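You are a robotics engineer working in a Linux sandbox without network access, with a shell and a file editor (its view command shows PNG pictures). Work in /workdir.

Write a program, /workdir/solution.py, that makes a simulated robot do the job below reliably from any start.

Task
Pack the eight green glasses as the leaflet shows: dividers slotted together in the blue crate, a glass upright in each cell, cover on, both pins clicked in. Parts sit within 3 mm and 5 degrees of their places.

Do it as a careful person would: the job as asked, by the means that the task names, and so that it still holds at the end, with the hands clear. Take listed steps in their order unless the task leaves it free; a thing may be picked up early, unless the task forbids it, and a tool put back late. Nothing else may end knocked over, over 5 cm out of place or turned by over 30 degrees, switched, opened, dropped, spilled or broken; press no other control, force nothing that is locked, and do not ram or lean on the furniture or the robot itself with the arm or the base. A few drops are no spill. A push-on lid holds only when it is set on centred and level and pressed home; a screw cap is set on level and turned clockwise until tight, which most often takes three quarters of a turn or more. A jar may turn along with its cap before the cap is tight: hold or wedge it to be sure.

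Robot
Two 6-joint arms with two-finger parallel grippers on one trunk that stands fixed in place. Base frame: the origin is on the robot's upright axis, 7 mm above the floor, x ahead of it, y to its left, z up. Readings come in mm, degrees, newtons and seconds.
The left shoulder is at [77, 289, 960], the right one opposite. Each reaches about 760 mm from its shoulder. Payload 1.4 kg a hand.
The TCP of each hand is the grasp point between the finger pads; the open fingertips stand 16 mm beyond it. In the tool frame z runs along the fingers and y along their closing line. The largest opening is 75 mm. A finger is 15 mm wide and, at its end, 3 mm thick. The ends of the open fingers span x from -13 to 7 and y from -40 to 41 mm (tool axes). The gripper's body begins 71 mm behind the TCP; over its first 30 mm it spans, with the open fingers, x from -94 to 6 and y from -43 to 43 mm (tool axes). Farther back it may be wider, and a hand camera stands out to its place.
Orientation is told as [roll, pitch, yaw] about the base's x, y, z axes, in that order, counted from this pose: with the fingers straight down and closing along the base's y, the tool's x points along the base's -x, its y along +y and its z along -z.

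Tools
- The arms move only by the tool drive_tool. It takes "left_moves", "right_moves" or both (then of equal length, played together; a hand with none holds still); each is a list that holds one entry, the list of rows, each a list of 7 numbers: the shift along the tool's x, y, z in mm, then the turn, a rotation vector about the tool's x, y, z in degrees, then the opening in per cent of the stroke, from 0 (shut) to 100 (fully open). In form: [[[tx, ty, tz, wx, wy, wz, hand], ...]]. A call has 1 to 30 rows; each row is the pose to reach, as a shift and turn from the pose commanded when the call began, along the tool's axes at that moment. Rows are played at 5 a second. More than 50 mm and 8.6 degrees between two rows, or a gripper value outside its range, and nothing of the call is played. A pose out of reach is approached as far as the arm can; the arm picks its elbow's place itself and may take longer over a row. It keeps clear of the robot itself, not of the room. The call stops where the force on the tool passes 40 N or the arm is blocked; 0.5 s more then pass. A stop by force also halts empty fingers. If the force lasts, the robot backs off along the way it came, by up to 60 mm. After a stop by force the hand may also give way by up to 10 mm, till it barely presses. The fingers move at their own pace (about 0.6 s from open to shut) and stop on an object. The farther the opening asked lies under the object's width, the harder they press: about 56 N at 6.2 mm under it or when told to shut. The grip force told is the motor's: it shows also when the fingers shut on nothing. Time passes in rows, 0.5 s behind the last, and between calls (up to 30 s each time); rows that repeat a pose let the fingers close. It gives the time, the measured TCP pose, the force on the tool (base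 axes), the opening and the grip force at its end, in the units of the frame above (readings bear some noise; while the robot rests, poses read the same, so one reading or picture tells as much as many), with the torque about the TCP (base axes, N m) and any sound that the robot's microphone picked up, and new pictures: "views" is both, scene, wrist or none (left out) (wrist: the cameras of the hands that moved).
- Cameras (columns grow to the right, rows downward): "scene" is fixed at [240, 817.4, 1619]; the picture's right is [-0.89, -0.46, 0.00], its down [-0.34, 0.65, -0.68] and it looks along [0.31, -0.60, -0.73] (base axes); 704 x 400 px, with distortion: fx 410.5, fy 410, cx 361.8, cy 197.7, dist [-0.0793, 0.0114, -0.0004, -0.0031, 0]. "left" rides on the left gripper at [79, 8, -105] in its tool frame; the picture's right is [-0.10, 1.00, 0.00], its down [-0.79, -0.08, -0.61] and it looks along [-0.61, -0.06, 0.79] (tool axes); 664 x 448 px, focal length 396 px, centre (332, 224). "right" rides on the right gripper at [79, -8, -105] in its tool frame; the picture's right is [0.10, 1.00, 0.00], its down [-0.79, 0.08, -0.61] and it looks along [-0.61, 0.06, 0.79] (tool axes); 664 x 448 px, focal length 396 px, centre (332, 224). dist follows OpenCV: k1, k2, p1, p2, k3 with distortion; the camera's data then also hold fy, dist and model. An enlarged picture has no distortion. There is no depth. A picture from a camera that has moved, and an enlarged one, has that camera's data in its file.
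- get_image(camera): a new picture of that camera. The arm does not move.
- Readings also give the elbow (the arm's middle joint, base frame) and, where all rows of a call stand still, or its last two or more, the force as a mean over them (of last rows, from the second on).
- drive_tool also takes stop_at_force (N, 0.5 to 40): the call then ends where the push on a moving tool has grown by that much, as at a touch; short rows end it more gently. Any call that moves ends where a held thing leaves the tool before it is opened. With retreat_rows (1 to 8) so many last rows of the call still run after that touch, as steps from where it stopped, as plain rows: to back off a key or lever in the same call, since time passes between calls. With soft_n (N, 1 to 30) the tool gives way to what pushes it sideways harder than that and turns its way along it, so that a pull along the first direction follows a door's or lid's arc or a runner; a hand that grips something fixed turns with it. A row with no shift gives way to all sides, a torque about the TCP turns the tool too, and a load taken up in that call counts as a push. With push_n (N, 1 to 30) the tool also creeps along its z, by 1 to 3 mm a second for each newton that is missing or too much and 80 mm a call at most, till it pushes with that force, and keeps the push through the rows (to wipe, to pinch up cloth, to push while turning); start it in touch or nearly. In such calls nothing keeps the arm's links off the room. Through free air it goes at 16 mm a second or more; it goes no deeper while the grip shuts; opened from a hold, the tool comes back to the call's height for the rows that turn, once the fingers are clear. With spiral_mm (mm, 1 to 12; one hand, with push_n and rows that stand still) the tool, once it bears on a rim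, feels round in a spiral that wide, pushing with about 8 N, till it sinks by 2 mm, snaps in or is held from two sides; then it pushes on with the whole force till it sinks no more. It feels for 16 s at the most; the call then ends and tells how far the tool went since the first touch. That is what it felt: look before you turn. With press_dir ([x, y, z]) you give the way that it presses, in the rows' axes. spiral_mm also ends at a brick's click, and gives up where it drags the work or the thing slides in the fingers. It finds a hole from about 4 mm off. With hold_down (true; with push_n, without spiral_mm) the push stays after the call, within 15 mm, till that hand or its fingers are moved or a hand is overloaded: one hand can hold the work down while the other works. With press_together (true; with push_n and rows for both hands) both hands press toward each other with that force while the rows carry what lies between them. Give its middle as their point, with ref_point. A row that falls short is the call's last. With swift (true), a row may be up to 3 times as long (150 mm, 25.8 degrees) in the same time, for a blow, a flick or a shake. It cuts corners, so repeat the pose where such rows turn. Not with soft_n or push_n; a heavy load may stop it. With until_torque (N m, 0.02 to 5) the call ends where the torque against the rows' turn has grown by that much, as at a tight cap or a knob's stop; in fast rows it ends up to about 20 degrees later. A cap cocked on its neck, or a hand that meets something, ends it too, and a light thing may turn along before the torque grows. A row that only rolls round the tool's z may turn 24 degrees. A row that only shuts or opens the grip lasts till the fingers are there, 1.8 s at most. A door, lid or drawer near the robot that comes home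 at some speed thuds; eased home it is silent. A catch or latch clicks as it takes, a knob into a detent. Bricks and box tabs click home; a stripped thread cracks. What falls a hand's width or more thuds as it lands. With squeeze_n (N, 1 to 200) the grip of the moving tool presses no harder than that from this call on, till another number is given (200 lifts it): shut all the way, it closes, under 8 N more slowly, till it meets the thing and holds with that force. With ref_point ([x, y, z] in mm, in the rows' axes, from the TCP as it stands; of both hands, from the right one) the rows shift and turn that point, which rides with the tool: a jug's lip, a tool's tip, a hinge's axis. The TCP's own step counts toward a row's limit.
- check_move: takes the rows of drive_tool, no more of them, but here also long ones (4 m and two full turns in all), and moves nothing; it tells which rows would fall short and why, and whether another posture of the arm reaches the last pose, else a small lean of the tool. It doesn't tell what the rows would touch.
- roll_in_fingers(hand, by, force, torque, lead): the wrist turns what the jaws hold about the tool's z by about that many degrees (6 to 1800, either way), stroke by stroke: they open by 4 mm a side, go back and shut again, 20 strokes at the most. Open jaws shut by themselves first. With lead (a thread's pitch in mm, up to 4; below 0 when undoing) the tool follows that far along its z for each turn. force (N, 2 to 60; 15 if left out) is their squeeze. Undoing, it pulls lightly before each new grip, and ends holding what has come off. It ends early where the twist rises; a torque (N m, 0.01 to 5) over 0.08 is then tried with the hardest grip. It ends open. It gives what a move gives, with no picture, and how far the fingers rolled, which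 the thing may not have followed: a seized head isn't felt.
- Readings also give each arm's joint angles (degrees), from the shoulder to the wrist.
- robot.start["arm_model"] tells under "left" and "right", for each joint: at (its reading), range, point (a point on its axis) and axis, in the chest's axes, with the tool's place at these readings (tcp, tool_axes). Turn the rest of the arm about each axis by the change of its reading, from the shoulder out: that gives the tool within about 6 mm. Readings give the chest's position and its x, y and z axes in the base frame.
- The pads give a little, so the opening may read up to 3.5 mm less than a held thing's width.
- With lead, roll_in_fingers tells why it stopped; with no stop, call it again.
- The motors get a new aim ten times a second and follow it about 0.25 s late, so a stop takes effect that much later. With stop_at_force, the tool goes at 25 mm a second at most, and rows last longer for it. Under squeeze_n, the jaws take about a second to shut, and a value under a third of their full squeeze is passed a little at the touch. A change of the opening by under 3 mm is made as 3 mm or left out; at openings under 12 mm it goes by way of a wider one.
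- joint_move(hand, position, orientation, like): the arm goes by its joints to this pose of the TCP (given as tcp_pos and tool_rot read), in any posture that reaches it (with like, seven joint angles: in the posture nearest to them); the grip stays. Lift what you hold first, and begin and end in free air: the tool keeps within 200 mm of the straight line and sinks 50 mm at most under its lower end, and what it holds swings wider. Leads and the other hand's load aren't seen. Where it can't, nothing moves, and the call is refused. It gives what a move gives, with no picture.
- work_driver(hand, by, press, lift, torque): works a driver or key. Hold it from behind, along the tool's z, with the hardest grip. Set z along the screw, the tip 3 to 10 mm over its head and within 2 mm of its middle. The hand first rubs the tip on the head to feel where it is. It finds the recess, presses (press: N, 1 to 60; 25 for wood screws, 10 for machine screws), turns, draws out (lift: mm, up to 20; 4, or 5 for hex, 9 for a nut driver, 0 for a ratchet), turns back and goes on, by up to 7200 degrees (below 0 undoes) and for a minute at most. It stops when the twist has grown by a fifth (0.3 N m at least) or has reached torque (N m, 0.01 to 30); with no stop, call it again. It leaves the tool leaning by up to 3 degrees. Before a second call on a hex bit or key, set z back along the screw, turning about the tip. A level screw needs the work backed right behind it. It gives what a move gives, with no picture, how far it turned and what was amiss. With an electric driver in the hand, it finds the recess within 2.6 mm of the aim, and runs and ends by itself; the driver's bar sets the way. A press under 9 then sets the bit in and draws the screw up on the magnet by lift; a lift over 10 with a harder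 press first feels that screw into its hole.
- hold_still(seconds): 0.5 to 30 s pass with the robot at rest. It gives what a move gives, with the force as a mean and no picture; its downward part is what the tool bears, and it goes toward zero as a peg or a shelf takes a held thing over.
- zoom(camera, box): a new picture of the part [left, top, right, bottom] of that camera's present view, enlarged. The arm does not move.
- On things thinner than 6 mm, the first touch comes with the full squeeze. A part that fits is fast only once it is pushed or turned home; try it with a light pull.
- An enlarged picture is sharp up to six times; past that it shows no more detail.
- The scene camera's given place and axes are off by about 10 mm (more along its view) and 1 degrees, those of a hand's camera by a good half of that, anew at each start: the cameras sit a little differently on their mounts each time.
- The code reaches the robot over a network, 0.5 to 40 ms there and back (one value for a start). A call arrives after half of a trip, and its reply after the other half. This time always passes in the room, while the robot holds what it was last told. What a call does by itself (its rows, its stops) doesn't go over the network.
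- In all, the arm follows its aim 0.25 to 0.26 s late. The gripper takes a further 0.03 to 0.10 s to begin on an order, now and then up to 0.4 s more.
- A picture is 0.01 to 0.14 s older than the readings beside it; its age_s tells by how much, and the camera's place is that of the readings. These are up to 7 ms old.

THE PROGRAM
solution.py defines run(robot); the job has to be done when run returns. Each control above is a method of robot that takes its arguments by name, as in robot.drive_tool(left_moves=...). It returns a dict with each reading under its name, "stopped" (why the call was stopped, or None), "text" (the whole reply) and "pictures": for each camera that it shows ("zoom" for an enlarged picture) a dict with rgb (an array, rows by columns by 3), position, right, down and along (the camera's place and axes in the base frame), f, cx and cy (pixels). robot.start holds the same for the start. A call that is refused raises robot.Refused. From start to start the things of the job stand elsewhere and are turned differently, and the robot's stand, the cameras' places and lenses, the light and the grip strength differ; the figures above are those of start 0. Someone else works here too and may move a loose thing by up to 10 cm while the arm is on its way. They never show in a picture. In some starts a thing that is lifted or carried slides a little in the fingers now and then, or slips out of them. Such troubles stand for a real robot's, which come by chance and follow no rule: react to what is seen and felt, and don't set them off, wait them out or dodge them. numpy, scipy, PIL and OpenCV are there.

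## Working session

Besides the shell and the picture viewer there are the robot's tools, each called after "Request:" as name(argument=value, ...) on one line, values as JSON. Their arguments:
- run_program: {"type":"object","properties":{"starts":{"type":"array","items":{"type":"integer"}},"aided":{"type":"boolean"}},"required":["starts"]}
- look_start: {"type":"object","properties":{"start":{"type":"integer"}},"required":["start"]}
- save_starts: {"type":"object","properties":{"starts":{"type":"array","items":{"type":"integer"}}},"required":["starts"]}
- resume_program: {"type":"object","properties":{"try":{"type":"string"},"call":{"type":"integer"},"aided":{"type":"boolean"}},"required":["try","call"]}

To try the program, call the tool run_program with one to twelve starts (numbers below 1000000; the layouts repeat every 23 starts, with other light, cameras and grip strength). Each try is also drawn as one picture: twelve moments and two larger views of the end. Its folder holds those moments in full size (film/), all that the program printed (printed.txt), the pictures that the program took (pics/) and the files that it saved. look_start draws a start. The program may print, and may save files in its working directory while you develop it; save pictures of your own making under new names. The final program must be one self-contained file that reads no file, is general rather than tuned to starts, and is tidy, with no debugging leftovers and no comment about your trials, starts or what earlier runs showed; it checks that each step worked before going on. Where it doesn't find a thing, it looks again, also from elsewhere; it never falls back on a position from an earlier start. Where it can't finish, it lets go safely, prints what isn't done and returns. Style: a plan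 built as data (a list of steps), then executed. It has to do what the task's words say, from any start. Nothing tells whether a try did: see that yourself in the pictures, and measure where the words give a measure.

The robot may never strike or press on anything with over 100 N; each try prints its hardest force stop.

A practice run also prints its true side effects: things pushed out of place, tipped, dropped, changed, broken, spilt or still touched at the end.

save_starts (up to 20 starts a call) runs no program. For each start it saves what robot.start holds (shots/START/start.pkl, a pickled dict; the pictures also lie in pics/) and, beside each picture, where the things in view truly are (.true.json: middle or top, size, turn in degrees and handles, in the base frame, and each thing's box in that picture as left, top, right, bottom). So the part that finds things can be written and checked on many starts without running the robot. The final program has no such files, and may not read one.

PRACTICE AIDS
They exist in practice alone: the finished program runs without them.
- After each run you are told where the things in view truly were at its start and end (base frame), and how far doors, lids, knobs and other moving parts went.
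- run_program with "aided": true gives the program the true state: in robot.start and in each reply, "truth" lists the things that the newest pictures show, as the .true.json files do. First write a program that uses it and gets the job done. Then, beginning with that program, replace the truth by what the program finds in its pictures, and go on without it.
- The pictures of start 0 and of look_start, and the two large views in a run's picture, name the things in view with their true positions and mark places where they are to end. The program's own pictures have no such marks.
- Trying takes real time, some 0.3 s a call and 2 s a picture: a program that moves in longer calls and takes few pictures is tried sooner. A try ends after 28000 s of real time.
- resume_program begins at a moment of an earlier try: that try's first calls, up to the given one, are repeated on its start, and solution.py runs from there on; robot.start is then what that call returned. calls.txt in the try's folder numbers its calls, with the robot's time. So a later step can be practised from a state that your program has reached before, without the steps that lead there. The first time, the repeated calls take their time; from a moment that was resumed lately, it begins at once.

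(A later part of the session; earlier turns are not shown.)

Request:
run_program(starts=[1,6,7,8,9,11,13,16], aided=true)

```text
start 1: the program ran to its end; ended at 917 s after 679 calls; force stops 0; side effects: none; picture: runs/020_start1/film.png
truly, at the start (base frame, mm): blue glass crate middle [477.0, -85.0, 755.0], turned 0.0 degrees; long divider middle [543.0, 263.0, 760.0], turned -7.0 degrees; short divider middle [622.0, 296.0, 760.0], turned -7.0 degrees; short divider middle [473.0, 313.0, 760.0], turned -7.0 degrees; short divider middle [553.0, 346.0, 760.0], turned -7.0 degrees; green dessert glass middle [560.0, -362.0, 773.0], turned -97.0 degrees; green dessert glass middle [584.0, -269.0, 765.0], turned 145.0 degrees; green dessert glass middle [536.0, -539.0, 773.0], turned 131.0 degrees; green dessert glass middle [461.0, -257.0, 765.0], turned 115.0 degrees; green dessert glass middle [482.0, -379.0, 773.0], turned -119.0 degrees; green dessert glass middle [451.0, -517.0, 773.0], turned -2.0 degrees; green dessert glass middle [401.0, -343.0, 773.0], turned -97.0 degrees; green dessert glass middle [392.0, -423.0, 773.0], turned -97.0 degrees; clear crate cover middle [517.0, 118.0, 773.0], turned 5.0 degrees; red locking pin middle [316.0, -344.0, 744.0], turned 169.0 degrees; red locking pin middle [276.0, -366.0, 742.0], turned 137.0 degrees
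truly, at the end (base frame, mm): blue glass crate middle [469.0, -61.0, 755.0], turned 10.0 degrees; long divider middle [469.0, -61.0, 756.0], turned 10.0 degrees; short divider middle [532.0, -51.0, 756.0], turned -80.0 degrees; short divider middle [405.0, -72.0, 756.0], turned -80.0 degrees; short divider middle [469.0, -62.0, 756.0], turned -80.0 degrees; green dessert glass middle [495.0, -27.0, 769.0], turned -25.0 degrees; green dessert glass middle [568.0, -76.0, 769.0], turned -160.0 degrees; green dessert glass middle [559.0, -15.0, 769.0], turned -139.0 degrees; green dessert glass middle [379.0, -106.0, 769.0], turned 168.0 degrees; green dessert glass middle [503.0, -87.0, 769.0], turned -45.0 degrees; green dessert glass middle [433.0, -37.0, 769.0], turned 82.0 degrees; green dessert glass middle [443.0, -95.0, 769.0], turned -133.0 degrees; green dessert glass middle [370.0, -46.0, 769.0], turned 61.0 degrees; clear crate cover middle [469.0, -61.0, 801.0], turned 10.0 degrees; red locking pin middle [318.0, -87.0, 777.0], turned -115.0 degrees; red locking pin middle [276.0, -366.0, 742.0], turned 137.0 degrees
<run_path>.Trouble: too many tries

start 6: the program ran to its end; ended at 537 s after 252 calls; force stops 0; side effects: none; picture: runs/020_start6/film.png
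truly, at the start (base frame, mm): blue glass crate middle [488.0, 59.0, 754.0], turned 176.0 degrees; long divider middle [562.0, 354.0, 759.0], turned -9.0 degrees; short divider middle [643.0, 384.0, 759.0], turned -9.0 degrees; short divider middle [494.0, 407.0, 759.0], turned -9.0 degrees; short divider middle [575.0, 437.0, 759.0], turned -9.0 degrees; green dessert glass middle [513.0, -258.0, 772.0], turned -103.0 degrees; green dessert glass middle [495.0, -336.0, 772.0], turned -103.0 degrees; green dessert glass middle [529.0, -424.0, 770.0], turned -90.0 degrees; green dessert glass middle [459.0, -181.0, 768.0], turned 174.0 degrees; green dessert glass middle [417.0, -319.0, 772.0], turned -103.0 degrees; green dessert glass middle [407.0, -409.0, 772.0], turned -80.0 degrees; green dessert glass middle [374.0, -203.0, 772.0], turned -100.0 degrees; green dessert glass middle [271.0, -225.0, 770.0], turned -52.0 degrees; clear crate cover middle [547.0, 259.0, 772.0], turned -9.0 degrees; red locking pin middle [277.0, -336.0, 749.0], turned -107.0 degrees; red locking pin middle [343.0, -284.0, 749.0], turned -40.0 degrees
truly, at the end (base frame, mm): blue glass crate middle [491.0, 57.0, 754.0], turned 177.0 degrees; long divider middle [562.0, 354.0, 759.0], turned -9.0 degrees; short divider middle [643.0, 384.0, 759.0], turned -9.0 degrees; short divider middle [494.0, 407.0, 759.0], turned -9.0 degrees; short divider middle [575.0, 437.0, 759.0], turned -9.0 degrees; green dessert glass middle [495.0, -336.0, 772.0], turned -103.0 degrees; green dessert glass middle [529.0, -424.0, 770.0], turned -90.0 degrees; green dessert glass middle [459.0, -181.0, 768.0], turned 174.0 degrees; green dessert glass middle [407.0, -409.0, 772.0], turned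 -80.0 degrees; green dessert glass middle [374.0, -203.0, 772.0], turned -100.0 degrees; clear crate cover middle [547.0, 259.0, 772.0], turned -9.0 degrees; divider board middle [557.0, 324.0, 741.0], turned -99.0 degrees; teal t-shirt middle [742.0, -72.0, 775.0], its own corners (two of the hem, then the upper outer ends) [[649.0, -59.0, 735.0], [757.0, -56.0, 733.0], [635.0, -180.0, 743.0], [688.0, 1.0, 732.0]], the middle of its top edge [843.0, -128.0, 736.0], 12% lying open; packing leaflet middle [877.0, 256.0, 864.0], turned -105.0 degrees; glass board middle [403.0, -315.0, 744.0], turned -103.0 degrees
<run_path>.Trouble: too many tries

start 7: the program ran to its end; ended at 1254 s after 940 calls; force stops 0; side effects: none; picture: runs/020_start7/film.png
truly, at the start (base frame, mm): blue glass crate middle [469.0, 109.0, 754.0], turned 6.0 degrees; long divider middle [420.0, 432.0, 759.0], turned 5.0 degrees; short divider middle [491.0, 481.0, 759.0], turned 5.0 degrees; short divider middle [342.0, 467.0, 759.0], turned 5.0 degrees; short divider middle [413.0, 516.0, 759.0], turned 5.0 degrees; green dessert glass middle [569.0, -84.0, 764.0], turned 140.0 degrees; green dessert glass middle [595.0, -243.0, 772.0], turned -78.0 degrees; green dessert glass middle [650.0, -317.0, 772.0], turned 155.0 degrees; green dessert glass middle [451.0, -81.0, 764.0], turned 82.0 degrees; green dessert glass middle [524.0, -229.0, 772.0], turned 13.0 degrees; green dessert glass middle [508.0, -336.0, 772.0], turned 175.0 degrees; green dessert glass middle [422.0, -197.0, 772.0], turned -78.0 degrees; green dessert glass middle [439.0, -276.0, 772.0], turned -78.0 degrees; clear crate cover middle [429.0, 336.0, 772.0], turned 5.0 degrees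; red locking pin middle [363.0, -235.0, 749.0], turned 115.0 degrees; red locking pin middle [444.0, -325.0, 749.0], turned 17.0 degrees
truly, at the end (base frame, mm): blue glass crate middle [384.0, 61.0, 775.0], turned -67.0 degrees; long divider middle [384.0, 61.0, 775.0], turned -67.0 degrees; short divider middle [384.0, 61.0, 775.0], turned 23.0 degrees; short divider middle [360.0, 120.0, 765.0], turned 22.0 degrees; short divider middle [408.0, 3.0, 786.0], turned 23.0 degrees; green dessert glass middle [319.0, 138.0, 773.0], turned 178.0 degrees; green dessert glass middle [398.0, 104.0, 783.0], turned -23.0 degrees; green dessert glass middle [376.0, 164.0, 773.0], turned -143.0 degrees; green dessert glass middle [452.0, -82.0, 764.0], turned 82.0 degrees; green dessert glass middle [423.0, 45.0, 794.0], turned 59.0 degrees; green dessert glass middle [343.0, 80.0, 783.0], turned -124.0 degrees; green dessert glass middle [368.0, 20.0, 794.0], turned -37.0 degrees; green dessert glass middle [390.0, -38.0, 804.0], turned -25.0 degrees; clear crate cover middle [429.0, 336.0, 772.0], turned 5.0 degrees; red locking pin middle [361.0, -236.0, 749.0], turned -169.0 degrees; red locking pin middle [443.0, -323.0, 749.0], turned 94.0 degrees
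<run_path>.Trouble: too many tries

start 8: the program ran to its end; ended at 963 s after 678 calls; force stops 0; side effects: none; picture: runs/020_start8/film.png
truly, at the start (base frame, mm): blue glass crate middle [398.0, 163.0, 763.0], turned 7.0 degrees; long divider middle [318.0, 538.0, 768.0], turned 11.0 degrees; short divider middle [383.0, 594.0, 768.0], turned 11.0 degrees; short divider middle [236.0, 565.0, 768.0], turned 11.0 degrees; short divider middle [302.0, 621.0, 768.0], turned 11.0 degrees; green dessert glass middle [554.0, -34.0, 782.0], turned -75.0 degrees; green dessert glass middle [574.0, -111.0, 782.0], turned -75.0 degrees; green dessert glass middle [563.0, -222.0, 782.0], turned 131.0 degrees; green dessert glass middle [476.0, -54.0, 782.0], turned -75.0 degrees; green dessert glass middle [497.0, -131.0, 782.0], turned -75.0 degrees; green dessert glass middle [427.0, -146.0, 782.0], turned -39.0 degrees; green dessert glass middle [399.0, -74.0, 782.0], turned -75.0 degrees; green dessert glass middle [333.0, -150.0, 779.0], turned -106.0 degrees; clear crate cover middle [337.0, 444.0, 781.0], turned 11.0 degrees; red locking pin middle [496.0, -237.0, 758.0], turned -58.0 degrees; red locking pin middle [323.0, -80.0, 756.0], turned -140.0 degrees
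truly, at the end (base frame, mm): blue glass crate middle [378.0, 157.0, 763.0], turned -73.0 degrees; long divider middle [378.0, 157.0, 764.0], turned -73.0 degrees; short divider middle [377.0, 157.0, 764.0], turned 17.0 degrees; short divider middle [358.0, 218.0, 764.0], turned 17.0 degrees; green dessert glass middle [337.0, 181.0, 778.0], turned -46.0 degrees; green dessert glass middle [400.0, 196.0, 778.0], turned -53.0 degrees; green dessert glass middle [377.0, 56.0, 778.0], turned -6.0 degrees; green dessert glass middle [378.0, 257.0, 778.0], turned -52.0 degrees; green dessert glass middle [321.0, 240.0, 778.0], turned 88.0 degrees; clear crate cover middle [378.0, 158.0, 809.0], turned -73.0 degrees; red locking pin middle [423.0, 12.0, 787.0], turned -67.0 degrees; red locking pin middle [332.0, 303.0, 786.0], turned 86.0 degrees; divider board middle [324.0, 509.0, 750.0], turned -79.0 degrees

start 9: the program ran to its end; ended at 949 s after 648 calls; force stops 0; side effects: none; picture: runs/020_start9/film.png
truly, at the start (base frame, mm): blue glass crate middle [417.0, -93.0, 770.0], turned -143.0 degrees; long divider middle [504.0, 255.0, 775.0], turned -14.0 degrees; short divider middle [587.0, 278.0, 775.0], turned -14.0 degrees; short divider middle [441.0, 314.0, 775.0], turned -14.0 degrees; short divider middle [524.0, 337.0, 775.0], turned -14.0 degrees; green dessert glass middle [480.0, -365.0, 788.0], turned -106.0 degrees; green dessert glass middle [458.0, -442.0, 788.0], turned -106.0 degrees; green dessert glass middle [436.0, -519.0, 788.0], turned -106.0 degrees; green dessert glass middle [352.0, -334.0, 788.0], turned -34.0 degrees; green dessert glass middle [381.0, -420.0, 788.0], turned -106.0 degrees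; green dessert glass middle [376.0, -490.0, 788.0], turned -103.0 degrees; green dessert glass middle [234.0, -397.0, 788.0], turned 160.0 degrees; green dessert glass middle [298.0, -444.0, 788.0], turned -179.0 degrees; clear crate cover middle [481.0, 162.0, 787.0], turned -14.0 degrees; red locking pin middle [155.0, -497.0, 757.0], turned -154.0 degrees; red locking pin middle [285.0, -320.0, 765.0], turned 0.0 degrees
truly, at the end (base frame, mm): blue glass crate middle [390.0, -78.0, 770.0], turned -103.0 degrees; long divider middle [390.0, -78.0, 771.0], turned -103.0 degrees; short divider middle [404.0, -15.0, 771.0], turned -13.0 degrees; short divider middle [390.0, -77.0, 771.0], turned -13.0 degrees; green dessert glass middle [440.0, 9.0, 784.0], turned -65.0 degrees; green dessert glass middle [411.0, -115.0, 784.0], turned -51.0 degrees; green dessert glass middle [382.0, 22.0, 784.0], turned -47.0 degrees; green dessert glass middle [399.0, -176.0, 784.0], turned -80.0 degrees; green dessert glass middle [425.0, -53.0, 784.0], turned -56.0 degrees; green dessert glass middle [370.0, -38.0, 784.0], turned 61.0 degrees; green dessert glass middle [339.0, -162.0, 784.0], turned 180.0 degrees; green dessert glass middle [355.0, -101.0, 784.0], turned -127.0 degrees; clear crate cover middle [389.0, -77.0, 815.0], turned -103.0 degrees; red locking pin middle [356.0, -227.0, 793.0], turned -144.0 degrees; red locking pin middle [423.0, 71.0, 792.0], turned 66.0 degrees; glass board middle [367.0, -416.0, 759.0], turned -106.0 degrees

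start 11: the program ran to its end; ended at 190 s after 104 calls; force stops 0; side effects: none; picture: runs/020_start11/film.png
truly, at the start (base frame, mm): blue glass crate middle [513.0, 107.0, 757.0], turned 171.0 degrees; long divider middle [441.0, 444.0, 762.0], turned 16.0 degrees; short divider middle [501.0, 505.0, 762.0], turned 16.0 degrees; short divider middle [357.0, 463.0, 762.0], turned 16.0 degrees; short divider middle [418.0, 524.0, 762.0], turned 16.0 degrees; green dessert glass middle [597.0, -62.0, 767.0], turned -62.0 degrees; green dessert glass middle [683.0, -255.0, 775.0], turned -80.0 degrees; green dessert glass middle [727.0, -116.0, 772.0], turned -147.0 degrees; green dessert glass middle [594.0, -143.0, 775.0], turned -78.0 degrees; green dessert glass middle [611.0, -221.0, 775.0], turned -78.0 degrees; green dessert glass middle [457.0, -275.0, 773.0], turned 90.0 degrees; green dessert glass middle [456.0, -166.0, 775.0], turned 14.0 degrees; green dessert glass middle [532.0, -238.0, 775.0], turned -78.0 degrees; clear crate cover middle [468.0, 352.0, 775.0], turned 16.0 degrees; red locking pin middle [514.0, -143.0, 752.0], turned -23.0 degrees; red locking pin middle [469.0, -363.0, 744.0], turned -146.0 degrees
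truly, at the end (base frame, mm): blue glass crate middle [528.0, 125.0, 757.0], turned 176.0 degrees; long divider middle [441.0, 444.0, 762.0], turned 16.0 degrees; short divider middle [501.0, 505.0, 762.0], turned 16.0 degrees; short divider middle [357.0, 463.0, 762.0], turned 16.0 degrees; short divider middle [418.0, 524.0, 762.0], turned 16.0 degrees; green dessert glass middle [597.0, -62.0, 767.0], turned -62.0 degrees; green dessert glass middle [683.0, -255.0, 775.0], turned -80.0 degrees; green dessert glass middle [727.0, -116.0, 772.0], turned -147.0 degrees; green dessert glass middle [594.0, -143.0, 775.0], turned -78.0 degrees; green dessert glass middle [611.0, -221.0, 775.0], turned -78.0 degrees; green dessert glass middle [457.0, -275.0, 773.0], turned 90.0 degrees; green dessert glass middle [456.0, -166.0, 775.0], turned 14.0 degrees; green dessert glass middle [532.0, -238.0, 775.0], turned -78.0 degrees; clear crate cover middle [468.0, 352.0, 775.0], turned 16.0 degrees; red locking pin middle [514.0, -143.0, 752.0], turned -23.0 degrees; red locking pin middle [469.0, -363.0, 744.0], turned -146.0 degrees
<run_path>.Trouble: holding

start 13: the program ran to its end; ended at 660 s after 444 calls; force stops 0; side effects: none; picture: runs/020_start13/film.png
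truly, at the start (base frame, mm): blue glass crate middle [484.0, 236.0, 756.0], turned 149.0 degrees; long divider middle [420.0, 583.0, 761.0], turned 15.0 degrees; short divider middle [336.0, 605.0, 761.0], turned 15.0 degrees; short divider middle [398.0, 665.0, 761.0], turned 15.0 degrees; green dessert glass middle [596.0, 2.0, 774.0], turned -79.0 degrees; green dessert glass middle [632.0, -68.0, 774.0], turned 55.0 degrees; green dessert glass middle [627.0, -155.0, 774.0], turned -79.0 degrees; green dessert glass middle [526.0, 10.0, 774.0], turned 27.0 degrees; green dessert glass middle [551.0, -87.0, 774.0], turned 21.0 degrees; green dessert glass middle [549.0, -171.0, 774.0], turned -79.0 degrees; green dessert glass middle [410.0, 1.0, 774.0], turned 38.0 degrees; green dessert glass middle [433.0, -93.0, 774.0], turned -170.0 degrees; clear crate cover middle [444.0, 490.0, 773.0], turned 15.0 degrees; red locking pin middle [395.0, -195.0, 744.0], turned 130.0 degrees; red locking pin middle [431.0, -194.0, 763.0], turned -79.0 degrees; glass board middle [519.0, -95.0, 745.0], turned -79.0 degrees
truly, at the end (base frame, mm): blue glass crate middle [392.0, 192.0, 756.0], turned 99.0 degrees; long divider middle [392.0, 192.0, 757.0], turned -81.0 degrees; short divider middle [402.0, 129.0, 757.0], turned 9.0 degrees; short divider middle [383.0, 255.0, 757.0], turned 9.0 degrees; short divider middle [392.0, 192.0, 757.0], turned 9.0 degrees; green dessert glass middle [721.0, 57.0, 756.0], turned -67.0 degrees; green dessert glass middle [632.0, -68.0, 774.0], turned 55.0 degrees; green dessert glass middle [437.0, 104.0, 770.0], turned -42.0 degrees; green dessert glass middle [418.0, 231.0, 770.0], turned 34.0 degrees; green dessert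 glass middle [367.0, 156.0, 770.0], turned 51.0 degrees; green dessert glass middle [377.0, 93.0, 770.0], turned -44.0 degrees; green dessert glass middle [347.0, 281.0, 770.0], turned 136.0 degrees; green dessert glass middle [408.0, 294.0, 770.0], turned -157.0 degrees; clear crate cover middle [444.0, 490.0, 773.0], turned 15.0 degrees; red locking pin middle [395.0, -195.0, 744.0], turned 131.0 degrees; red locking pin middle [431.0, -194.0, 763.0], turned -79.0 degrees
<run_path>.Trouble: holding

start 16: the program ran to its end; ended at 937 s after 702 calls; force stops 0; side effects: crate pin is still touched; picture: runs/020_start16/film.png
truly, at the start (base frame, mm): blue glass crate middle [422.0, 201.0, 765.0], turned -33.0 degrees; long divider middle [365.0, 566.0, 770.0], turned 17.0 degrees; short divider middle [424.0, 629.0, 770.0], turned 17.0 degrees; short divider middle [280.0, 584.0, 770.0], turned 17.0 degrees; short divider middle [339.0, 647.0, 770.0], turned 17.0 degrees; green dessert glass middle [595.0, -14.0, 783.0], turned -82.0 degrees; green dessert glass middle [606.0, -94.0, 783.0], turned -82.0 degrees; green dessert glass middle [638.0, -161.0, 783.0], turned -95.0 degrees; green dessert glass middle [516.0, -26.0, 783.0], turned -82.0 degrees; green dessert glass middle [527.0, -105.0, 783.0], turned -82.0 degrees; green dessert glass middle [375.0, -65.0, 783.0], turned 0.0 degrees; green dessert glass middle [437.0, -37.0, 783.0], turned -82.0 degrees; green dessert glass middle [402.0, -169.0, 783.0], turned 7.0 degrees; clear crate cover middle [393.0, 475.0, 782.0], turned 17.0 degrees; red locking pin middle [479.0, -193.0, 772.0], turned -82.0 degrees; red locking pin middle [577.0, -182.0, 760.0], turned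 -75.0 degrees
truly, at the end (base frame, mm): blue glass crate middle [364.0, 170.0, 765.0], turned -73.0 degrees; long divider middle [364.0, 170.0, 766.0], turned -73.0 degrees; short divider middle [364.0, 170.0, 766.0], turned 17.0 degrees; short divider middle [383.0, 110.0, 766.0], turned 17.0 degrees; short divider middle [345.0, 232.0, 766.0], turned 17.0 degrees; green dessert glass middle [382.0, 208.0, 779.0], turned -56.0 degrees; green dessert glass middle [401.0, 147.0, 779.0], turned -50.0 degrees; green dessert glass middle [305.0, 252.0, 779.0], turned -38.0 degrees; green dessert glass middle [323.0, 191.0, 779.0], turned -51.0 degrees; green dessert glass middle [419.0, 86.0, 779.0], turned -44.0 degrees; green dessert glass middle [363.0, 271.0, 779.0], turned 20.0 degrees; green dessert glass middle [343.0, 130.0, 779.0], turned -34.0 degrees; green dessert glass middle [363.0, 70.0, 779.0], turned 44.0 degrees; clear crate cover middle [364.0, 170.0, 810.0], turned -73.0 degrees; red locking pin middle [412.0, 14.0, 810.0], turned 14.0 degrees; red locking pin middle [575.0, -182.0, 760.0], turned -152.0 degrees
<run_path>.Trouble: holding
```

```bash
cd /workdir; python3 tools/s.py 020
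```

```text
1:  loc Rcr10 <c90p37 the fingers missed the crate> loc Rcr10 <c102p40 the fingers missed the crate> loc Rcr10 loc Rcr10> loc Llo20. Lsh10. Lsh20. Lsh30. Rgl0. Rgl0. Rgl15. Rgl10. Rgl15. Rgl15. Rgl25. Rgl30. Lco30. Rpi21. loc push!!!*! <c631p152 no hand can take the pin to its place> <c635p153 no hand can take the pin to its place> FAIL: too many tries [917s p164 cpu 51] {'the fingers missed the crate': 3, 'no hand can take the pin to its place': 12}
6:  loc Lcr10 <c96p41 the fingers missed the crate> loc Lcr10 <c107p44 the fingers missed the crate> loc Lcr10 loc Lcr10 loc Lcr10 loc Lcr10 loc Lcr10 loc Lcr10 loc Lcr10 loc Lcr10 loc Lcr10 loc Lcr10 loc Lcr10 loc Lcr10 FAIL: too many tries [537s p80 cpu 155] {'the fingers missed the crate': 14}
7:  loc Lcr0> loc Llo0. Lsh1. Lsh10. Lsh10. Rgl15. Rgl15. Rgl15. Rgl20. Rgl25. Rgl25. Rgl30. FAIL: too many tries [1254s p349 cpu 76] 
8:  loc Lcr0> loc Llo5. Lsh1. Lsh1. Lsh10. Rgl15. Lgl15. Rgl15. Rgl20. Lgl10. Lgl25. Rgl26. Rgl25. Lco5. Rpi2> Rpi43. push loc!!!*! Rpi2> Lpi42. push!!*! loc loc loc [963s p171 cpu 58] 
9:  loc Rcr0> loc Llo5. Lsh10. Lsh10. Lsh15. Rgl0. Rgl0. Rgl0. Rgl5. Rgl0. Rgl10. Rgl10. Rgl5. Lco15. Rpi17> Lpi43. push loc!!*! Rpi37> Rpi43. push!!*! loc loc loc [949s p167 cpu 46] 
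11:  loc Lcr0> <c102p43 stopped in row 4 (left hand): the held thing left the tool; the commanded pose i> <c102p43 the left arm was stopped: stopped in row 4 (left hand): the held thing left the > FAIL: the left arm was stopped: stopped in row 4 (left h <c102p43 During handling of the above exception, another exception occurred:> FAIL: holding [190s p44 cpu 24] 
13:  loc Lcr0> loc Llo10. Lsh10. Lsh10. Lsh15. Lgl10. Rgl15. Lgl25. Rgl25. Lgl25. Rgl30. Rgl35 <c442p119 stopped in row 5 (right hand): the held thing left the tool; the commanded pose > <c442p119 the right arm was stopped: stopped in row 5 (right hand): the held thing left th> FAIL: the right arm was stopped: stopped in row 5 (right <c442p119 During handling of the above exception, another exception occurred:> FAIL: holding [660s p120 cpu 42] 
16:  loc Lcr0> loc Llo5. Lsh10. Lsh10. Lsh10. Rgl15. Lgl16 <c271p84 the glass is not where it was> Lgl15. Rgl15. Rgl20. Rgl25. Rgl30. Rgl35. Rgl35. Lco5. Rpi30................ <c700p165 the pin does not go into its seat> FAIL: the pin does not go into its seat <c700p165 During handling of the above exception, another exception occurred:> FAIL: holding [937s p166 cpu 52] 
```

```bash
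cd /workdir && ls && wc -l src/*.py && cat src/_head.py src/a_kin.py src/b_shapes.py
```

```text
__pycache__
build.sh
exp
pics
runs
shots
solution.py
src
start0
tools
view
   14 src/_head.py
  131 src/a_kin.py
  289 src/b_shapes.py
  113 src/b_things.py
  174 src/c_vision.py
  218 src/d_arm.py
  180 src/e_find.py
  219 src/f_bench.py
  153 src/g_choose.py
  202 src/h_scene.py
  250 src/i_hands.py
   31 src/j_run.py
 1974 total
"""Packs eight glasses: dividers into the crate, a glass into each cell, cover on, both pins in."""
import contextlib
import copy
import itertools
import math
from collections import namedtuple
from dataclasses import dataclass
from functools import lru_cache

import cv2
import numpy as np
from scipy import ndimage
from scipy.optimize import linear_sum_assignment
from scipy.spatial.transform import Rotation

# ---------------------------------------------------------------- geometry

UP = np.array([0.0, 0.0, 1.0])
FINGERS_DOWN = np.diag([-1.0, 1.0, -1.0])


def unit(v):
    v = np.asarray(v, float)
    return v / (np.linalg.norm(v, axis=-1, keepdims=True) + 1e-12)


def turn(vector):
    """Rotation matrix of a rotation vector in degrees."""
    return cv2.Rodrigues(np.radians(np.asarray(vector, float)))[0]


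def turn_of(matrix):
    """Rotation vector in degrees of a rotation matrix."""
    return Rotation.from_matrix(matrix[:3, :3]).as_rotvec(degrees=True)


def pose(place=(0, 0, 0), axes=None):
    frame = np.eye(4)
    frame[:3, 3] = place
    if axes is not None:
        frame[:3, :3] = axes
    return frame


def shift(x=0.0, y=0.0, z=0.0):
    return pose((x, y, z))


def spin(x=0.0, y=0.0, z=0.0):
    return pose(axes=turn((x, y, z)))


def inverse(frame):
    return pose(-frame[:3, :3].T @ frame[:3, 3], frame[:3, :3].T)


def apply(frame, points):
    return np.asarray(points, float) @ frame[:3, :3].T + frame[:3, 3]


def wrap(angle, period=360.0):
    return (angle + period / 2) % period - period / 2


def heading(frame):
    return math.degrees(math.atan2(frame[1, 0], frame[0, 0]))


def tilt(frame):
    return math.degrees(math.acos(np.clip(frame[2, 2], -1, 1)))


def levelled(frame):
    return pose(frame[:3, 3]) @ spin(z=heading(frame))


def facing(frame, other):
    """The frame, or its twin half a turn round, whichever points the other's way."""
    return frame if frame[:3, 0] @ other[:3, 0] >= 0 else frame * [-1, -1, 1, 1]


def axes_of(rpy):
    return Rotation.from_euler('xyz', rpy, degrees=True).as_matrix() @ FINGERS_DOWN


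def rpy_of(frame):
    return Rotation.from_matrix(frame[:3, :3] @ FINGERS_DOWN).as_euler('xyz', degrees=True)


# ---------------------------------------------------------------- kinematics
# Joints, in degrees: bearing, shoulder, elbow, wrist pitch, wrist yaw, roll.

HANDS = ('left', 'right')
ARM_FOOT = {'left': np.array([60.0, 300.0, 960.0]), 'right': np.array([60.0, -300.0, 960.0])}
SHOULDER, UPPER_ARM, FOREARM, WRIST, TOOL_SIDE, TOOL_LENGTH = 20.0, 264.0, 252.24, 74.0, 44.0, 166.3
ELBOW_BEND = 13.76
JOINT_LOW = np.array([-148.0, -88.0, 2.0, -88.0, -88.0, -118.0])
JOINT_HIGH = np.array([148.0, 118.0, 175.0, 88.0, 88.0, 118.0])


def chain(hand, q):
    """Tool pose, a point on each joint's axis and the axes themselves."""
    a, s, e, p, w, r = np.radians(q)
    out = np.array([math.cos(a), math.sin(a), 0.0])
    side = np.array([-out[1], out[0], 0.0])

    def link(angle):
        return out * math.sin(angle) + UP * math.cos(angle)

    shoulder = ARM_FOOT[hand] + SHOULDER * out
    elbow = shoulder + UPPER_ARM * link(s)
    wrist = elbow + FOREARM * link(s + e - math.radians(ELBOW_BEND))
    along, across = link(s + e + p), link(s + e + p + math.pi / 2)
    palm = wrist + WRIST * along
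    z = along * math.cos(w) - side * math.sin(w)
    y = side * math.cos(w) + along * math.sin(w)
    x, y = across * math.cos(r) + y * math.sin(r), y * math.cos(r) - across * math.sin(r)
    tool = pose(palm + TOOL_SIDE * x + TOOL_LENGTH * z, np.array([x, y, z]).T)
    return (tool, np.array([ARM_FOOT[hand], shoulder, elbow, wrist, palm, palm]),
            np.array([UP, side, side, side, across, z]))


def forward(hand, q):
    return chain(hand, q)[0]


def backward(hand, tools, offsets=np.zeros(6)):
    """Joints for one or many tool poses, and the room (degrees) left to the nearest limit."""
    x, y, z, place = (tools[..., :3, k] for k in range(4))
    palm = place - TOOL_SIDE * x - TOOL_LENGTH * z - ARM_FOOT[hand]
    a = np.arctan2(palm[..., 1], palm[..., 0])
    c, s = np.cos(a), np.sin(a)
    pitch = np.arctan2(z[..., 0] * c + z[..., 1] * s, z[..., 2]) % (2 * np.pi)
    w = np.arcsin(np.clip(z[..., 0] * s - z[..., 1] * c, -1, 1))
    r = np.arctan2(x[..., 1] * c - x[..., 0] * s, y[..., 1] * c - y[..., 0] * s)
    out = np.hypot(palm[..., 0], palm[..., 1]) - SHOULDER - WRIST * np.sin(pitch)
    high = palm[..., 2] - WRIST * np.cos(pitch)
    cosine = (out ** 2 + high ** 2 - UPPER_ARM ** 2 - FOREARM ** 2) / (2 * UPPER_ARM * FOREARM)
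    bend = np.arccos(np.clip(cosine, -1, 1))
    shoulder = np.arctan2(out, high) - np.arctan2(FOREARM * np.sin(bend), UPPER_ARM + FOREARM * np.cos(bend))
    elbow = bend + math.radians(ELBOW_BEND)
    q = np.degrees(np.stack([a, shoulder, elbow, pitch - shoulder - elbow, w, r], -1)) - offsets
    room = np.minimum(q - JOINT_LOW, JOINT_HIGH - q).min(-1)
    stretch = np.where(cosine < 1, np.degrees(bend), (1 - cosine) * 100) - offsets[2] - 12.0
    return q, np.minimum(room, stretch)

# ---------------------------------------------------------------- shapes
# A shape tells which of its edges an eye sees. An edge sample is a point, the edge's direction,
# the side on which its cue is the stronger, and that cue.

Edges = namedtuple('Edges', 'points along side cue')
ANY, BRIGHT, DARK, YELLOW, RED, GREEN, RIM = range(7)
CUE_WEIGHTS = np.array([[0, 0, 0, 0], [0.58, 0.58, 0.58, 0], [-0.75, -0.55, -0.2, 0], [0.4, 0.3, -0.7, 0],
                        [0, -0.7, -0.7, 0], [0, 0, 0, 1], [0, 0, 0, 1]], np.float32)


def join(groups):
    return Edges(*(np.concatenate(column) for column in zip(*groups)))


def keep(edges, chosen):
    return Edges(*(column[chosen] for column in edges))


def line(start, end, side, cue, step=4.5):
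    start, end = np.array(start, float), np.array(end, float)
    count = max(1, round(np.linalg.norm(end - start) / step))
    points = start + np.outer((np.arange(count) + 0.5) / count, end - start)
    return Edges(points, np.tile(unit(end - start), (count, 1)), np.tile(side, (count, 1)), np.full(count, cue))


def circle(centre, radius, sign, cue, count):
    angle = (np.arange(count) + 0.5) * 2 * np.pi / count
    out = np.stack([np.cos(angle), np.sin(angle), 0 * angle], 1)
    return Edges(centre + radius * out, np.cross(UP, out), sign * out, np.full(count, cue))


def mirrored(edges, *axes):
    for axis in axes:
        flip = 1 - 2 * np.eye(3)[axis]
        edges = join([edges, Edges(edges.points * flip, edges.along * flip, edges.side * flip, edges.cue)])
    return edges


def box(length, width, low, high):
    return (-length, -width, low), (length, width, high)


def corners(low, high):
    return np.array(list(itertools.product(*zip(low, high))), float)


def unhidden(edges, eye, blocks):
    """The edge samples whose line of sight passes through none of the boxes."""
    sight = unit(eye - edges.points)[:, None] + 1e-9
    near = (blocks[:, 0] + 0.05 - edges.points[:, None]) / sight
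    far = (blocks[:, 1] - 0.05 - edges.points[:, None]) / sight
    enter, leave = np.minimum(near, far).max(-1), np.maximum(near, far).min(-1)
    return keep(edges, ~(leave > np.maximum(enter, 0) + 0.1).any(1))


def paired(*blocks):
    """Boxes (low, high) and their twins half a turn round."""
    blocks = np.array(blocks, float)
    return np.sort(np.concatenate([blocks, blocks * [-1, -1, 1]]), axis=1)


def placed(shape, frame):
    """The shape as it lies at this frame."""
    def edges_seen(eye):
        edges = shape(apply(inverse(frame), eye))
        return Edges(apply(frame, edges.points), edges.along @ frame[:3, :3].T, edges.side @ frame[:3, :3].T, edges.cue)
    return edges_seen


def together(shapes):
    return lambda eye: join([shape(eye) for shape in shapes])


def rounded(shape, radius):
    """The silhouette of the shape grown by this radius."""
    def edges_seen(eye):
        edges = shape(eye)
        inward = unit(np.cross(edges.along, eye - edges.points))
        inward *= np.sign((inward * edges.side).sum(1, keepdims=True))
        return edges._replace(points=edges.points - radius * inward, side=inward)
    return edges_seen


class Boxy:
    """Straight edges, hidden by the part's own boxes."""

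    def __init__(self, edges, blocks):
        self.edges, self.blocks = edges, blocks

    def __call__(self, eye):
        return unhidden(self.edges, eye, self.blocks)


class Plate:
    """The silhouette of an anticlockwise (x, z) outline with some thickness along y."""

    def __init__(self, outline, half, cue):
        points = np.array([(x, 0.0, z) for x, z in outline])
        ahead = np.roll(points, -1, 0)
        normals = unit(np.cross([0, 1, 0], ahead - points))
        thick = np.array([0.0, half, 0.0])
        groups, faces = [], []
        for start, end, normal, before in zip(points, ahead, normals, np.roll(normals, 1, 0)):
            step = 4.0 if abs(normal[2]) > 0.9 else 2.0
            for side in (thick, -thick):
                groups.append(line(start + side, end + side, -normal - unit(side), cue, step))
                faces += [(normal, unit(side))] * len(groups[-1].cue)
            if np.cross(normal, before)[1] > 0:
                in_slot = abs(start[0]) < points[:, 0].max() - 5  # there the plate's own shade lies behind
                groups.append(line(start - thick * 0.6, start + thick * 0.6, -normal - before,
                                   BRIGHT if in_slot else cue, 0.42))
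                faces += [(normal, before)] * len(groups[-1].cue)
        self.edges, self.faces = join(groups), np.array(faces)

    def __call__(self, eye):
        facing = np.einsum('nkj,nj->nk', self.faces, eye - self.edges.points)
        return keep(self.edges, facing.prod(1) < 0)


def limbs(low, high, eye, cue, step):
    """The two contour lines of a cone between the (z, radius) pairs."""
    slope = (high[1] - low[1]) / (high[0] - low[0])
    cosine = (low[1] + slope * (eye[2] - low[0])) / (math.hypot(eye[0], eye[1]) + 1e-9)
    found = []
    for sign in (1, -1) if abs(cosine) < 1 else ():
        angle = math.atan2(eye[1], eye[0]) + sign * math.acos(cosine)
        out = np.array([math.cos(angle), math.sin(angle), 0.0])
        found.append(line(out * low[1] + UP * low[0], out * high[1] + UP * high[0], -out, cue, step))
    return found


class Turned:
    """The silhouette of an opaque body with a (z, radius) profile."""

    def __init__(self, profile, cue):
        self.profile, self.cue = np.array(profile, float), cue
        self.rings = join([circle(UP * z, r, -1, cue, int(r * 4)) for z, r in profile])
        self.levels = np.arange(profile[0][0], profile[-1][0] + 0.01, 0.5)
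        self.radii = np.interp(self.levels, *self.profile.T)

    def __call__(self, eye):
        groups = [self.rings]
        for low, high in zip(self.profile[:-1], self.profile[1:]):
            groups += limbs(low, high, eye, self.cue, 1.5) if high[0] - low[0] > 1 else []
        edges = join(groups)
        depths = np.array([0.7, 1.5, 2.5, 4, 6, 8, 11, 14, 18, 22, 27, 32, 38])
        passed = edges.points[:, None] + unit(eye - edges.points)[:, None] * np.r_[depths, -depths][:, None]
        inside = np.hypot(passed[..., 0], passed[..., 1]) < np.interp(passed[..., 2], *self.profile.T, 0, 0) - 0.08
        return keep(edges, ~inside.any(1))


# The crate's frame is at the middle of its underside, x along its length.
CRATE_LENGTH, CRATE_BODY, CRATE_WIDTH = 165.5, 135.5, 67.3
INNER_LENGTH, INNER_WIDTH, LIP = 126.4, 58.4, 2.2
FLOOR, FLANGE_LOW, LEDGE, CRATE_TOP = 4.0, 24.2, 36.0, 46.0
HOLE = 152.4


def crate_shapes():
    flange = mirrored(join([
        line((CRATE_LENGTH, 0, LEDGE), (CRATE_LENGTH, CRATE_WIDTH - 2, LEDGE), UP, ANY),
        line((CRATE_BODY + 2, CRATE_WIDTH, LEDGE), (CRATE_LENGTH - 2, CRATE_WIDTH, LEDGE), UP, ANY, 3),
        line((CRATE_LENGTH, 0, FLANGE_LOW), (CRATE_LENGTH, CRATE_WIDTH - 2, FLANGE_LOW), UP, ANY, 8),
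        line((CRATE_BODY + 2, CRATE_WIDTH, FLANGE_LOW), (CRATE_LENGTH - 2, CRATE_WIDTH, FLANGE_LOW), UP, ANY, 6),
        line((CRATE_LENGTH, CRATE_WIDTH, FLANGE_LOW + 2), (CRATE_LENGTH, CRATE_WIDTH, LEDGE - 2), UP, ANY)]), 0, 1)
    holes = mirrored(circle(np.array([HOLE, 0, LEDGE]), 4.25, 1, BRIGHT, 12), 0)
    lip = mirrored(join([
        line((INNER_LENGTH, 8, CRATE_TOP), (INNER_LENGTH, INNER_WIDTH - 2, CRATE_TOP), (1, 0, 0), BRIGHT, 5),
        line((8, INNER_WIDTH, CRATE_TOP), (56, INNER_WIDTH, CRATE_TOP), (0, 1, 0), BRIGHT, 5),
        line((72, INNER_WIDTH, CRATE_TOP), (124, INNER_WIDTH, CRATE_TOP), (0, 1, 0), BRIGHT, 5),
        line((INNER_LENGTH + LIP, 0, CRATE_TOP), (INNER_LENGTH + LIP, 56, CRATE_TOP), (-1, 0, 0), BRIGHT, 10),
        line((0, INNER_WIDTH + LIP, CRATE_TOP), (124, INNER_WIDTH + LIP, CRATE_TOP), (0, -1, 0), BRIGHT, 10)]), 0, 1)
    floor = mirrored(join([
        line((INNER_LENGTH, 10, FLOOR), (INNER_LENGTH, INNER_WIDTH - 6, FLOOR), (-1, 0, 0), BRIGHT, 7),
        line((10, INNER_WIDTH, FLOOR), (54, INNER_WIDTH, FLOOR), (0, -1, 0), BRIGHT, 7),
        line((74, INNER_WIDTH, FLOOR), (120, INNER_WIDTH, FLOOR), (0, -1, 0), BRIGHT, 7)]), 0, 1)
    walls = paired(((INNER_LENGTH, -CRATE_WIDTH, FLANGE_LOW), (CRATE_LENGTH, CRATE_WIDTH, LEDGE)),
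                   ((INNER_LENGTH, -CRATE_WIDTH, 0), (CRATE_BODY, CRATE_WIDTH, LEDGE)),
                   ((-CRATE_BODY, INNER_WIDTH, 0), (CRATE_BODY, CRATE_WIDTH, LEDGE)),
                   ((INNER_LENGTH, -INNER_WIDTH - LIP, 0), (INNER_LENGTH + LIP, INNER_WIDTH + LIP, CRATE_TOP)),
                   ((-INNER_LENGTH - LIP, INNER_WIDTH, 0), (INNER_LENGTH + LIP, INNER_WIDTH + LIP, CRATE_TOP)))
    return (Boxy(join([flange, holes, lip, floor]), walls), Boxy(join([flange, holes, lip]), walls),
            Boxy(keep(flange, abs(flange.points[:, 1]) > 26), np.r_[walls, paired(((-134, -66, 0), (134, 66, 77)))]))


EMPTY_CRATE, CRATE_RIM, CRATE_FLANGES = crate_shapes()

# The other parts' frames are also at the middle of their undersides; the pin's is at its tip.
BOARD = 8.0
LONG_HALF, SHORT_HALF, DIVIDER_HEIGHT, PITCH = 126.0, 58.0, 40.0, 64.0
COVER_LENGTH, COVER_WIDTH, COVER_HEIGHT, TAB, TAB_WIDTH = 134.1, 66.2, 41.0, 4.3, 21.8
HANDLE_LENGTH, HANDLE_TOP = 35.0, 65.0
HOLDER_SIZE, HOLDER_HOLE = (40.4, 10.4, 17.0), 30.0
GLASS_HEIGHT, GLASS_RADIUS = 66.0, 24.5
PIN_PROFILE = [(0, 2.75), (1.9, 3.95), (16.3, 3.95), (16.31, 9.5), (20, 9.5), (22.9, 7.95), (34.3, 7.95),
               (38.6, 10.55), (41.5, 10.55), (42.4, 9.8)]
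PIN_SHAFT, PIN_LENGTH = 16.3, 42.4


def divider_shape(half, slots, slots_up):
    edge = [(half, 36), (half - 2, 40)]
    for x in slots:
        edge += [(x + 3.8, 40), (x + 1.8, 36), (x + 1.8, 19.5), (x - 1.8, 19.5), (x - 1.8, 36), (x - 3.8, 40)]
    outline = [(2 - half, 0), (half - 2, 0), (half, 2)] + edge + [(2 - half, 40), (-half, 36), (-half, 2)]
    return Plate(outline if slots_up else [(-x, DIVIDER_HEIGHT - z) for x, z in outline], 1.5, YELLOW)


def divider_top(half):
    """The lit upper face, which is what shows of a divider in the crate."""
    edges = mirrored(line((8, 1.5, DIVIDER_HEIGHT), (half - 6, 1.5, DIVIDER_HEIGHT), (0, -1, 0), BRIGHT, 5), 0, 1)
    edges = keep(edges, abs(edges.points[:, 0] % PITCH - PITCH / 2) < 26)
    return lambda eye: edges


def cover_shape():
    top = mirrored(join([line((0, 64.9, 39.4), (132, 64.9, 39.4), (0, -1, 0), BRIGHT),
                         line((132.8, 0, 39.4), (132.8, 64, 39.4), (-1, 0, 0), BRIGHT)]), 0, 1)
    tabs = mirrored(join([line((165.2, 0, TAB), (165.2, TAB_WIDTH - 1, TAB), UP, ANY, 3),
                          line((COVER_LENGTH + 2, TAB_WIDTH, TAB), (164, TAB_WIDTH, TAB), UP, ANY)]), 0, 1)
    holes = mirrored(circle(np.array([HOLE, 0, TAB]), 5.05, 1, BRIGHT, 16), 0)
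    blocks = np.array([box(HANDLE_LENGTH, 7, COVER_HEIGHT, HANDLE_TOP), box(COVER_LENGTH, COVER_WIDTH, 0, 40)])
    return together([rounded(Boxy(top, blocks[:1]), 1.3), Boxy(join([tabs, holes]), blocks),
                     rounded(Plate([(-32, 44), (32, 44), (32, 62), (-32, 62)], 4, DARK), 2.9)])


def holder_shape():
    length, width, height = HOLDER_SIZE
    top = mirrored(join([line((0, width, height), (length - 2, width, height), UP, ANY),
                         line((length, 0, height), (length, width - 1, height), UP, ANY)]), 0, 1)
    edges = join([top, mirrored(circle(np.array([HOLDER_HOLE, 0, height]), 4.5, 1, BRIGHT, 16), 0)])
    return lambda eye: edges


GLASS_RIM = circle(UP * GLASS_HEIGHT, 23.3, 1, RIM, 48)
GLASS_FLOOR, GLASS_FOOT = circle(UP * 10.5, 19.6, -1, GREEN, 28), circle(UP * 0, 21.8, -1, ANY, 28)


def glass_shape(eye):
    """The rim, the floor as far as it shows through the mouth, and the contour of wall and foot."""
    through = GLASS_FLOOR.points + (eye - GLASS_FLOOR.points) * (GLASS_HEIGHT - 10.5) / max(eye[2] - 10.5, 1)
    outer = ((GLASS_FOOT.points - eye) * GLASS_FOOT.side).sum(1) > 0.06 * eye[2]
    return join([GLASS_RIM, keep(GLASS_FLOOR, np.hypot(through[:, 0], through[:, 1]) < 20),
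                 keep(GLASS_FOOT, outer == (eye[2] > 0))] + limbs((4, 22), (58, 24.3), eye, ANY, 6))


# One finger's outline in the tool frame, y counted outward from its pad.
FINGER_FRONT = np.array([(4.6, 0, 15.3), (4.6, 2.9, 16), (7.0, 5.5, -10.4), (7.7, 6.7, -17.4), (10.7, 16.8, -49.7),
                         (11.4, 19.6, -56.5), (12.4, 19.4, -67)])
FINGER_BACK = np.array([(4.6, 0, 15.3), (-4.6, 0, 15.3), (-10.2, 0, 11.1), (-21.8, 0, -3.7), (-43.5, 0, -37.7),
                        (-62, 0, -63)])
STROKE = 75.0


def finger_edges(width):
    groups = [line(a, b, (0, 1, 1), BRIGHT, 0.5 if k == 0 else 1.5)
              for k, (a, b) in enumerate(zip(FINGER_FRONT[:4], FINGER_FRONT[1:5]))]
    groups += [line(a, b, (-1, -1, 1), BRIGHT, 1.5) for a, b in zip(FINGER_BACK[:4], FINGER_BACK[1:5])]
    edges = join(groups)
    return mirrored(edges._replace(points=edges.points + [0, width / 2, 0]), 1)


def gripper_hulls(width):
    """Convex pieces of the gripper that its own camera sees."""
    pieces = [np.r_[FINGER_FRONT[:4], FINGER_BACK[:4]], np.r_[FINGER_FRONT[3:], FINGER_BACK[3:], [(12.4, 0, -67)]]]
    hulls = [(piece + [0, width / 2, 0]) * [1, sign, 1] for piece in pieces for sign in (1, -1)]
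    return hulls + [corners((-20, width / 2 - 36, -80), (12.6, width / 2 + 19, -67.5)),
                    corners((-20, -35, -85), (13.4, 44, -77))]


def hand_balls():
    """The shut hand as balls (x, y, z, radius) in the tool frame, and how each moves as the hand opens."""
    balls, spread = [], []
    for z in (15, 10, 4, -4, -12, -22, -35, -50, -65):
        front, thick = (np.interp(-z, -FINGER_FRONT[1:, 2], FINGER_FRONT[1:, k]) for k in (0, 1))
        back = np.interp(-z, -FINGER_BACK[1:, 2], FINGER_BACK[1:, 0])
        for x, y, sign in itertools.product((front, (2 * front + back) / 3, back), (0, thick), (1, -1)):
            balls.append((x, sign * y, z, 0))
            spread.append((0, sign / 2, 0, 0))
    return np.r_[balls, HAND_BODY], np.r_[spread, 0 * HAND_BODY]


HAND_BODY = np.array([(x, y, -82, 15) for x in (-82, -42, 0) for y in (-32, 0, 32)]
                     + [(92, 0, -120, 26), (50, 0, -135, 15), (-44, 0, -125, 32), (-44, 0, -166, 36)], float)
SHUT_HAND, HAND_SPREAD = hand_balls()


def gripper_balls(widths):
    return SHUT_HAND + np.multiply.outer(widths, HAND_SPREAD)
```

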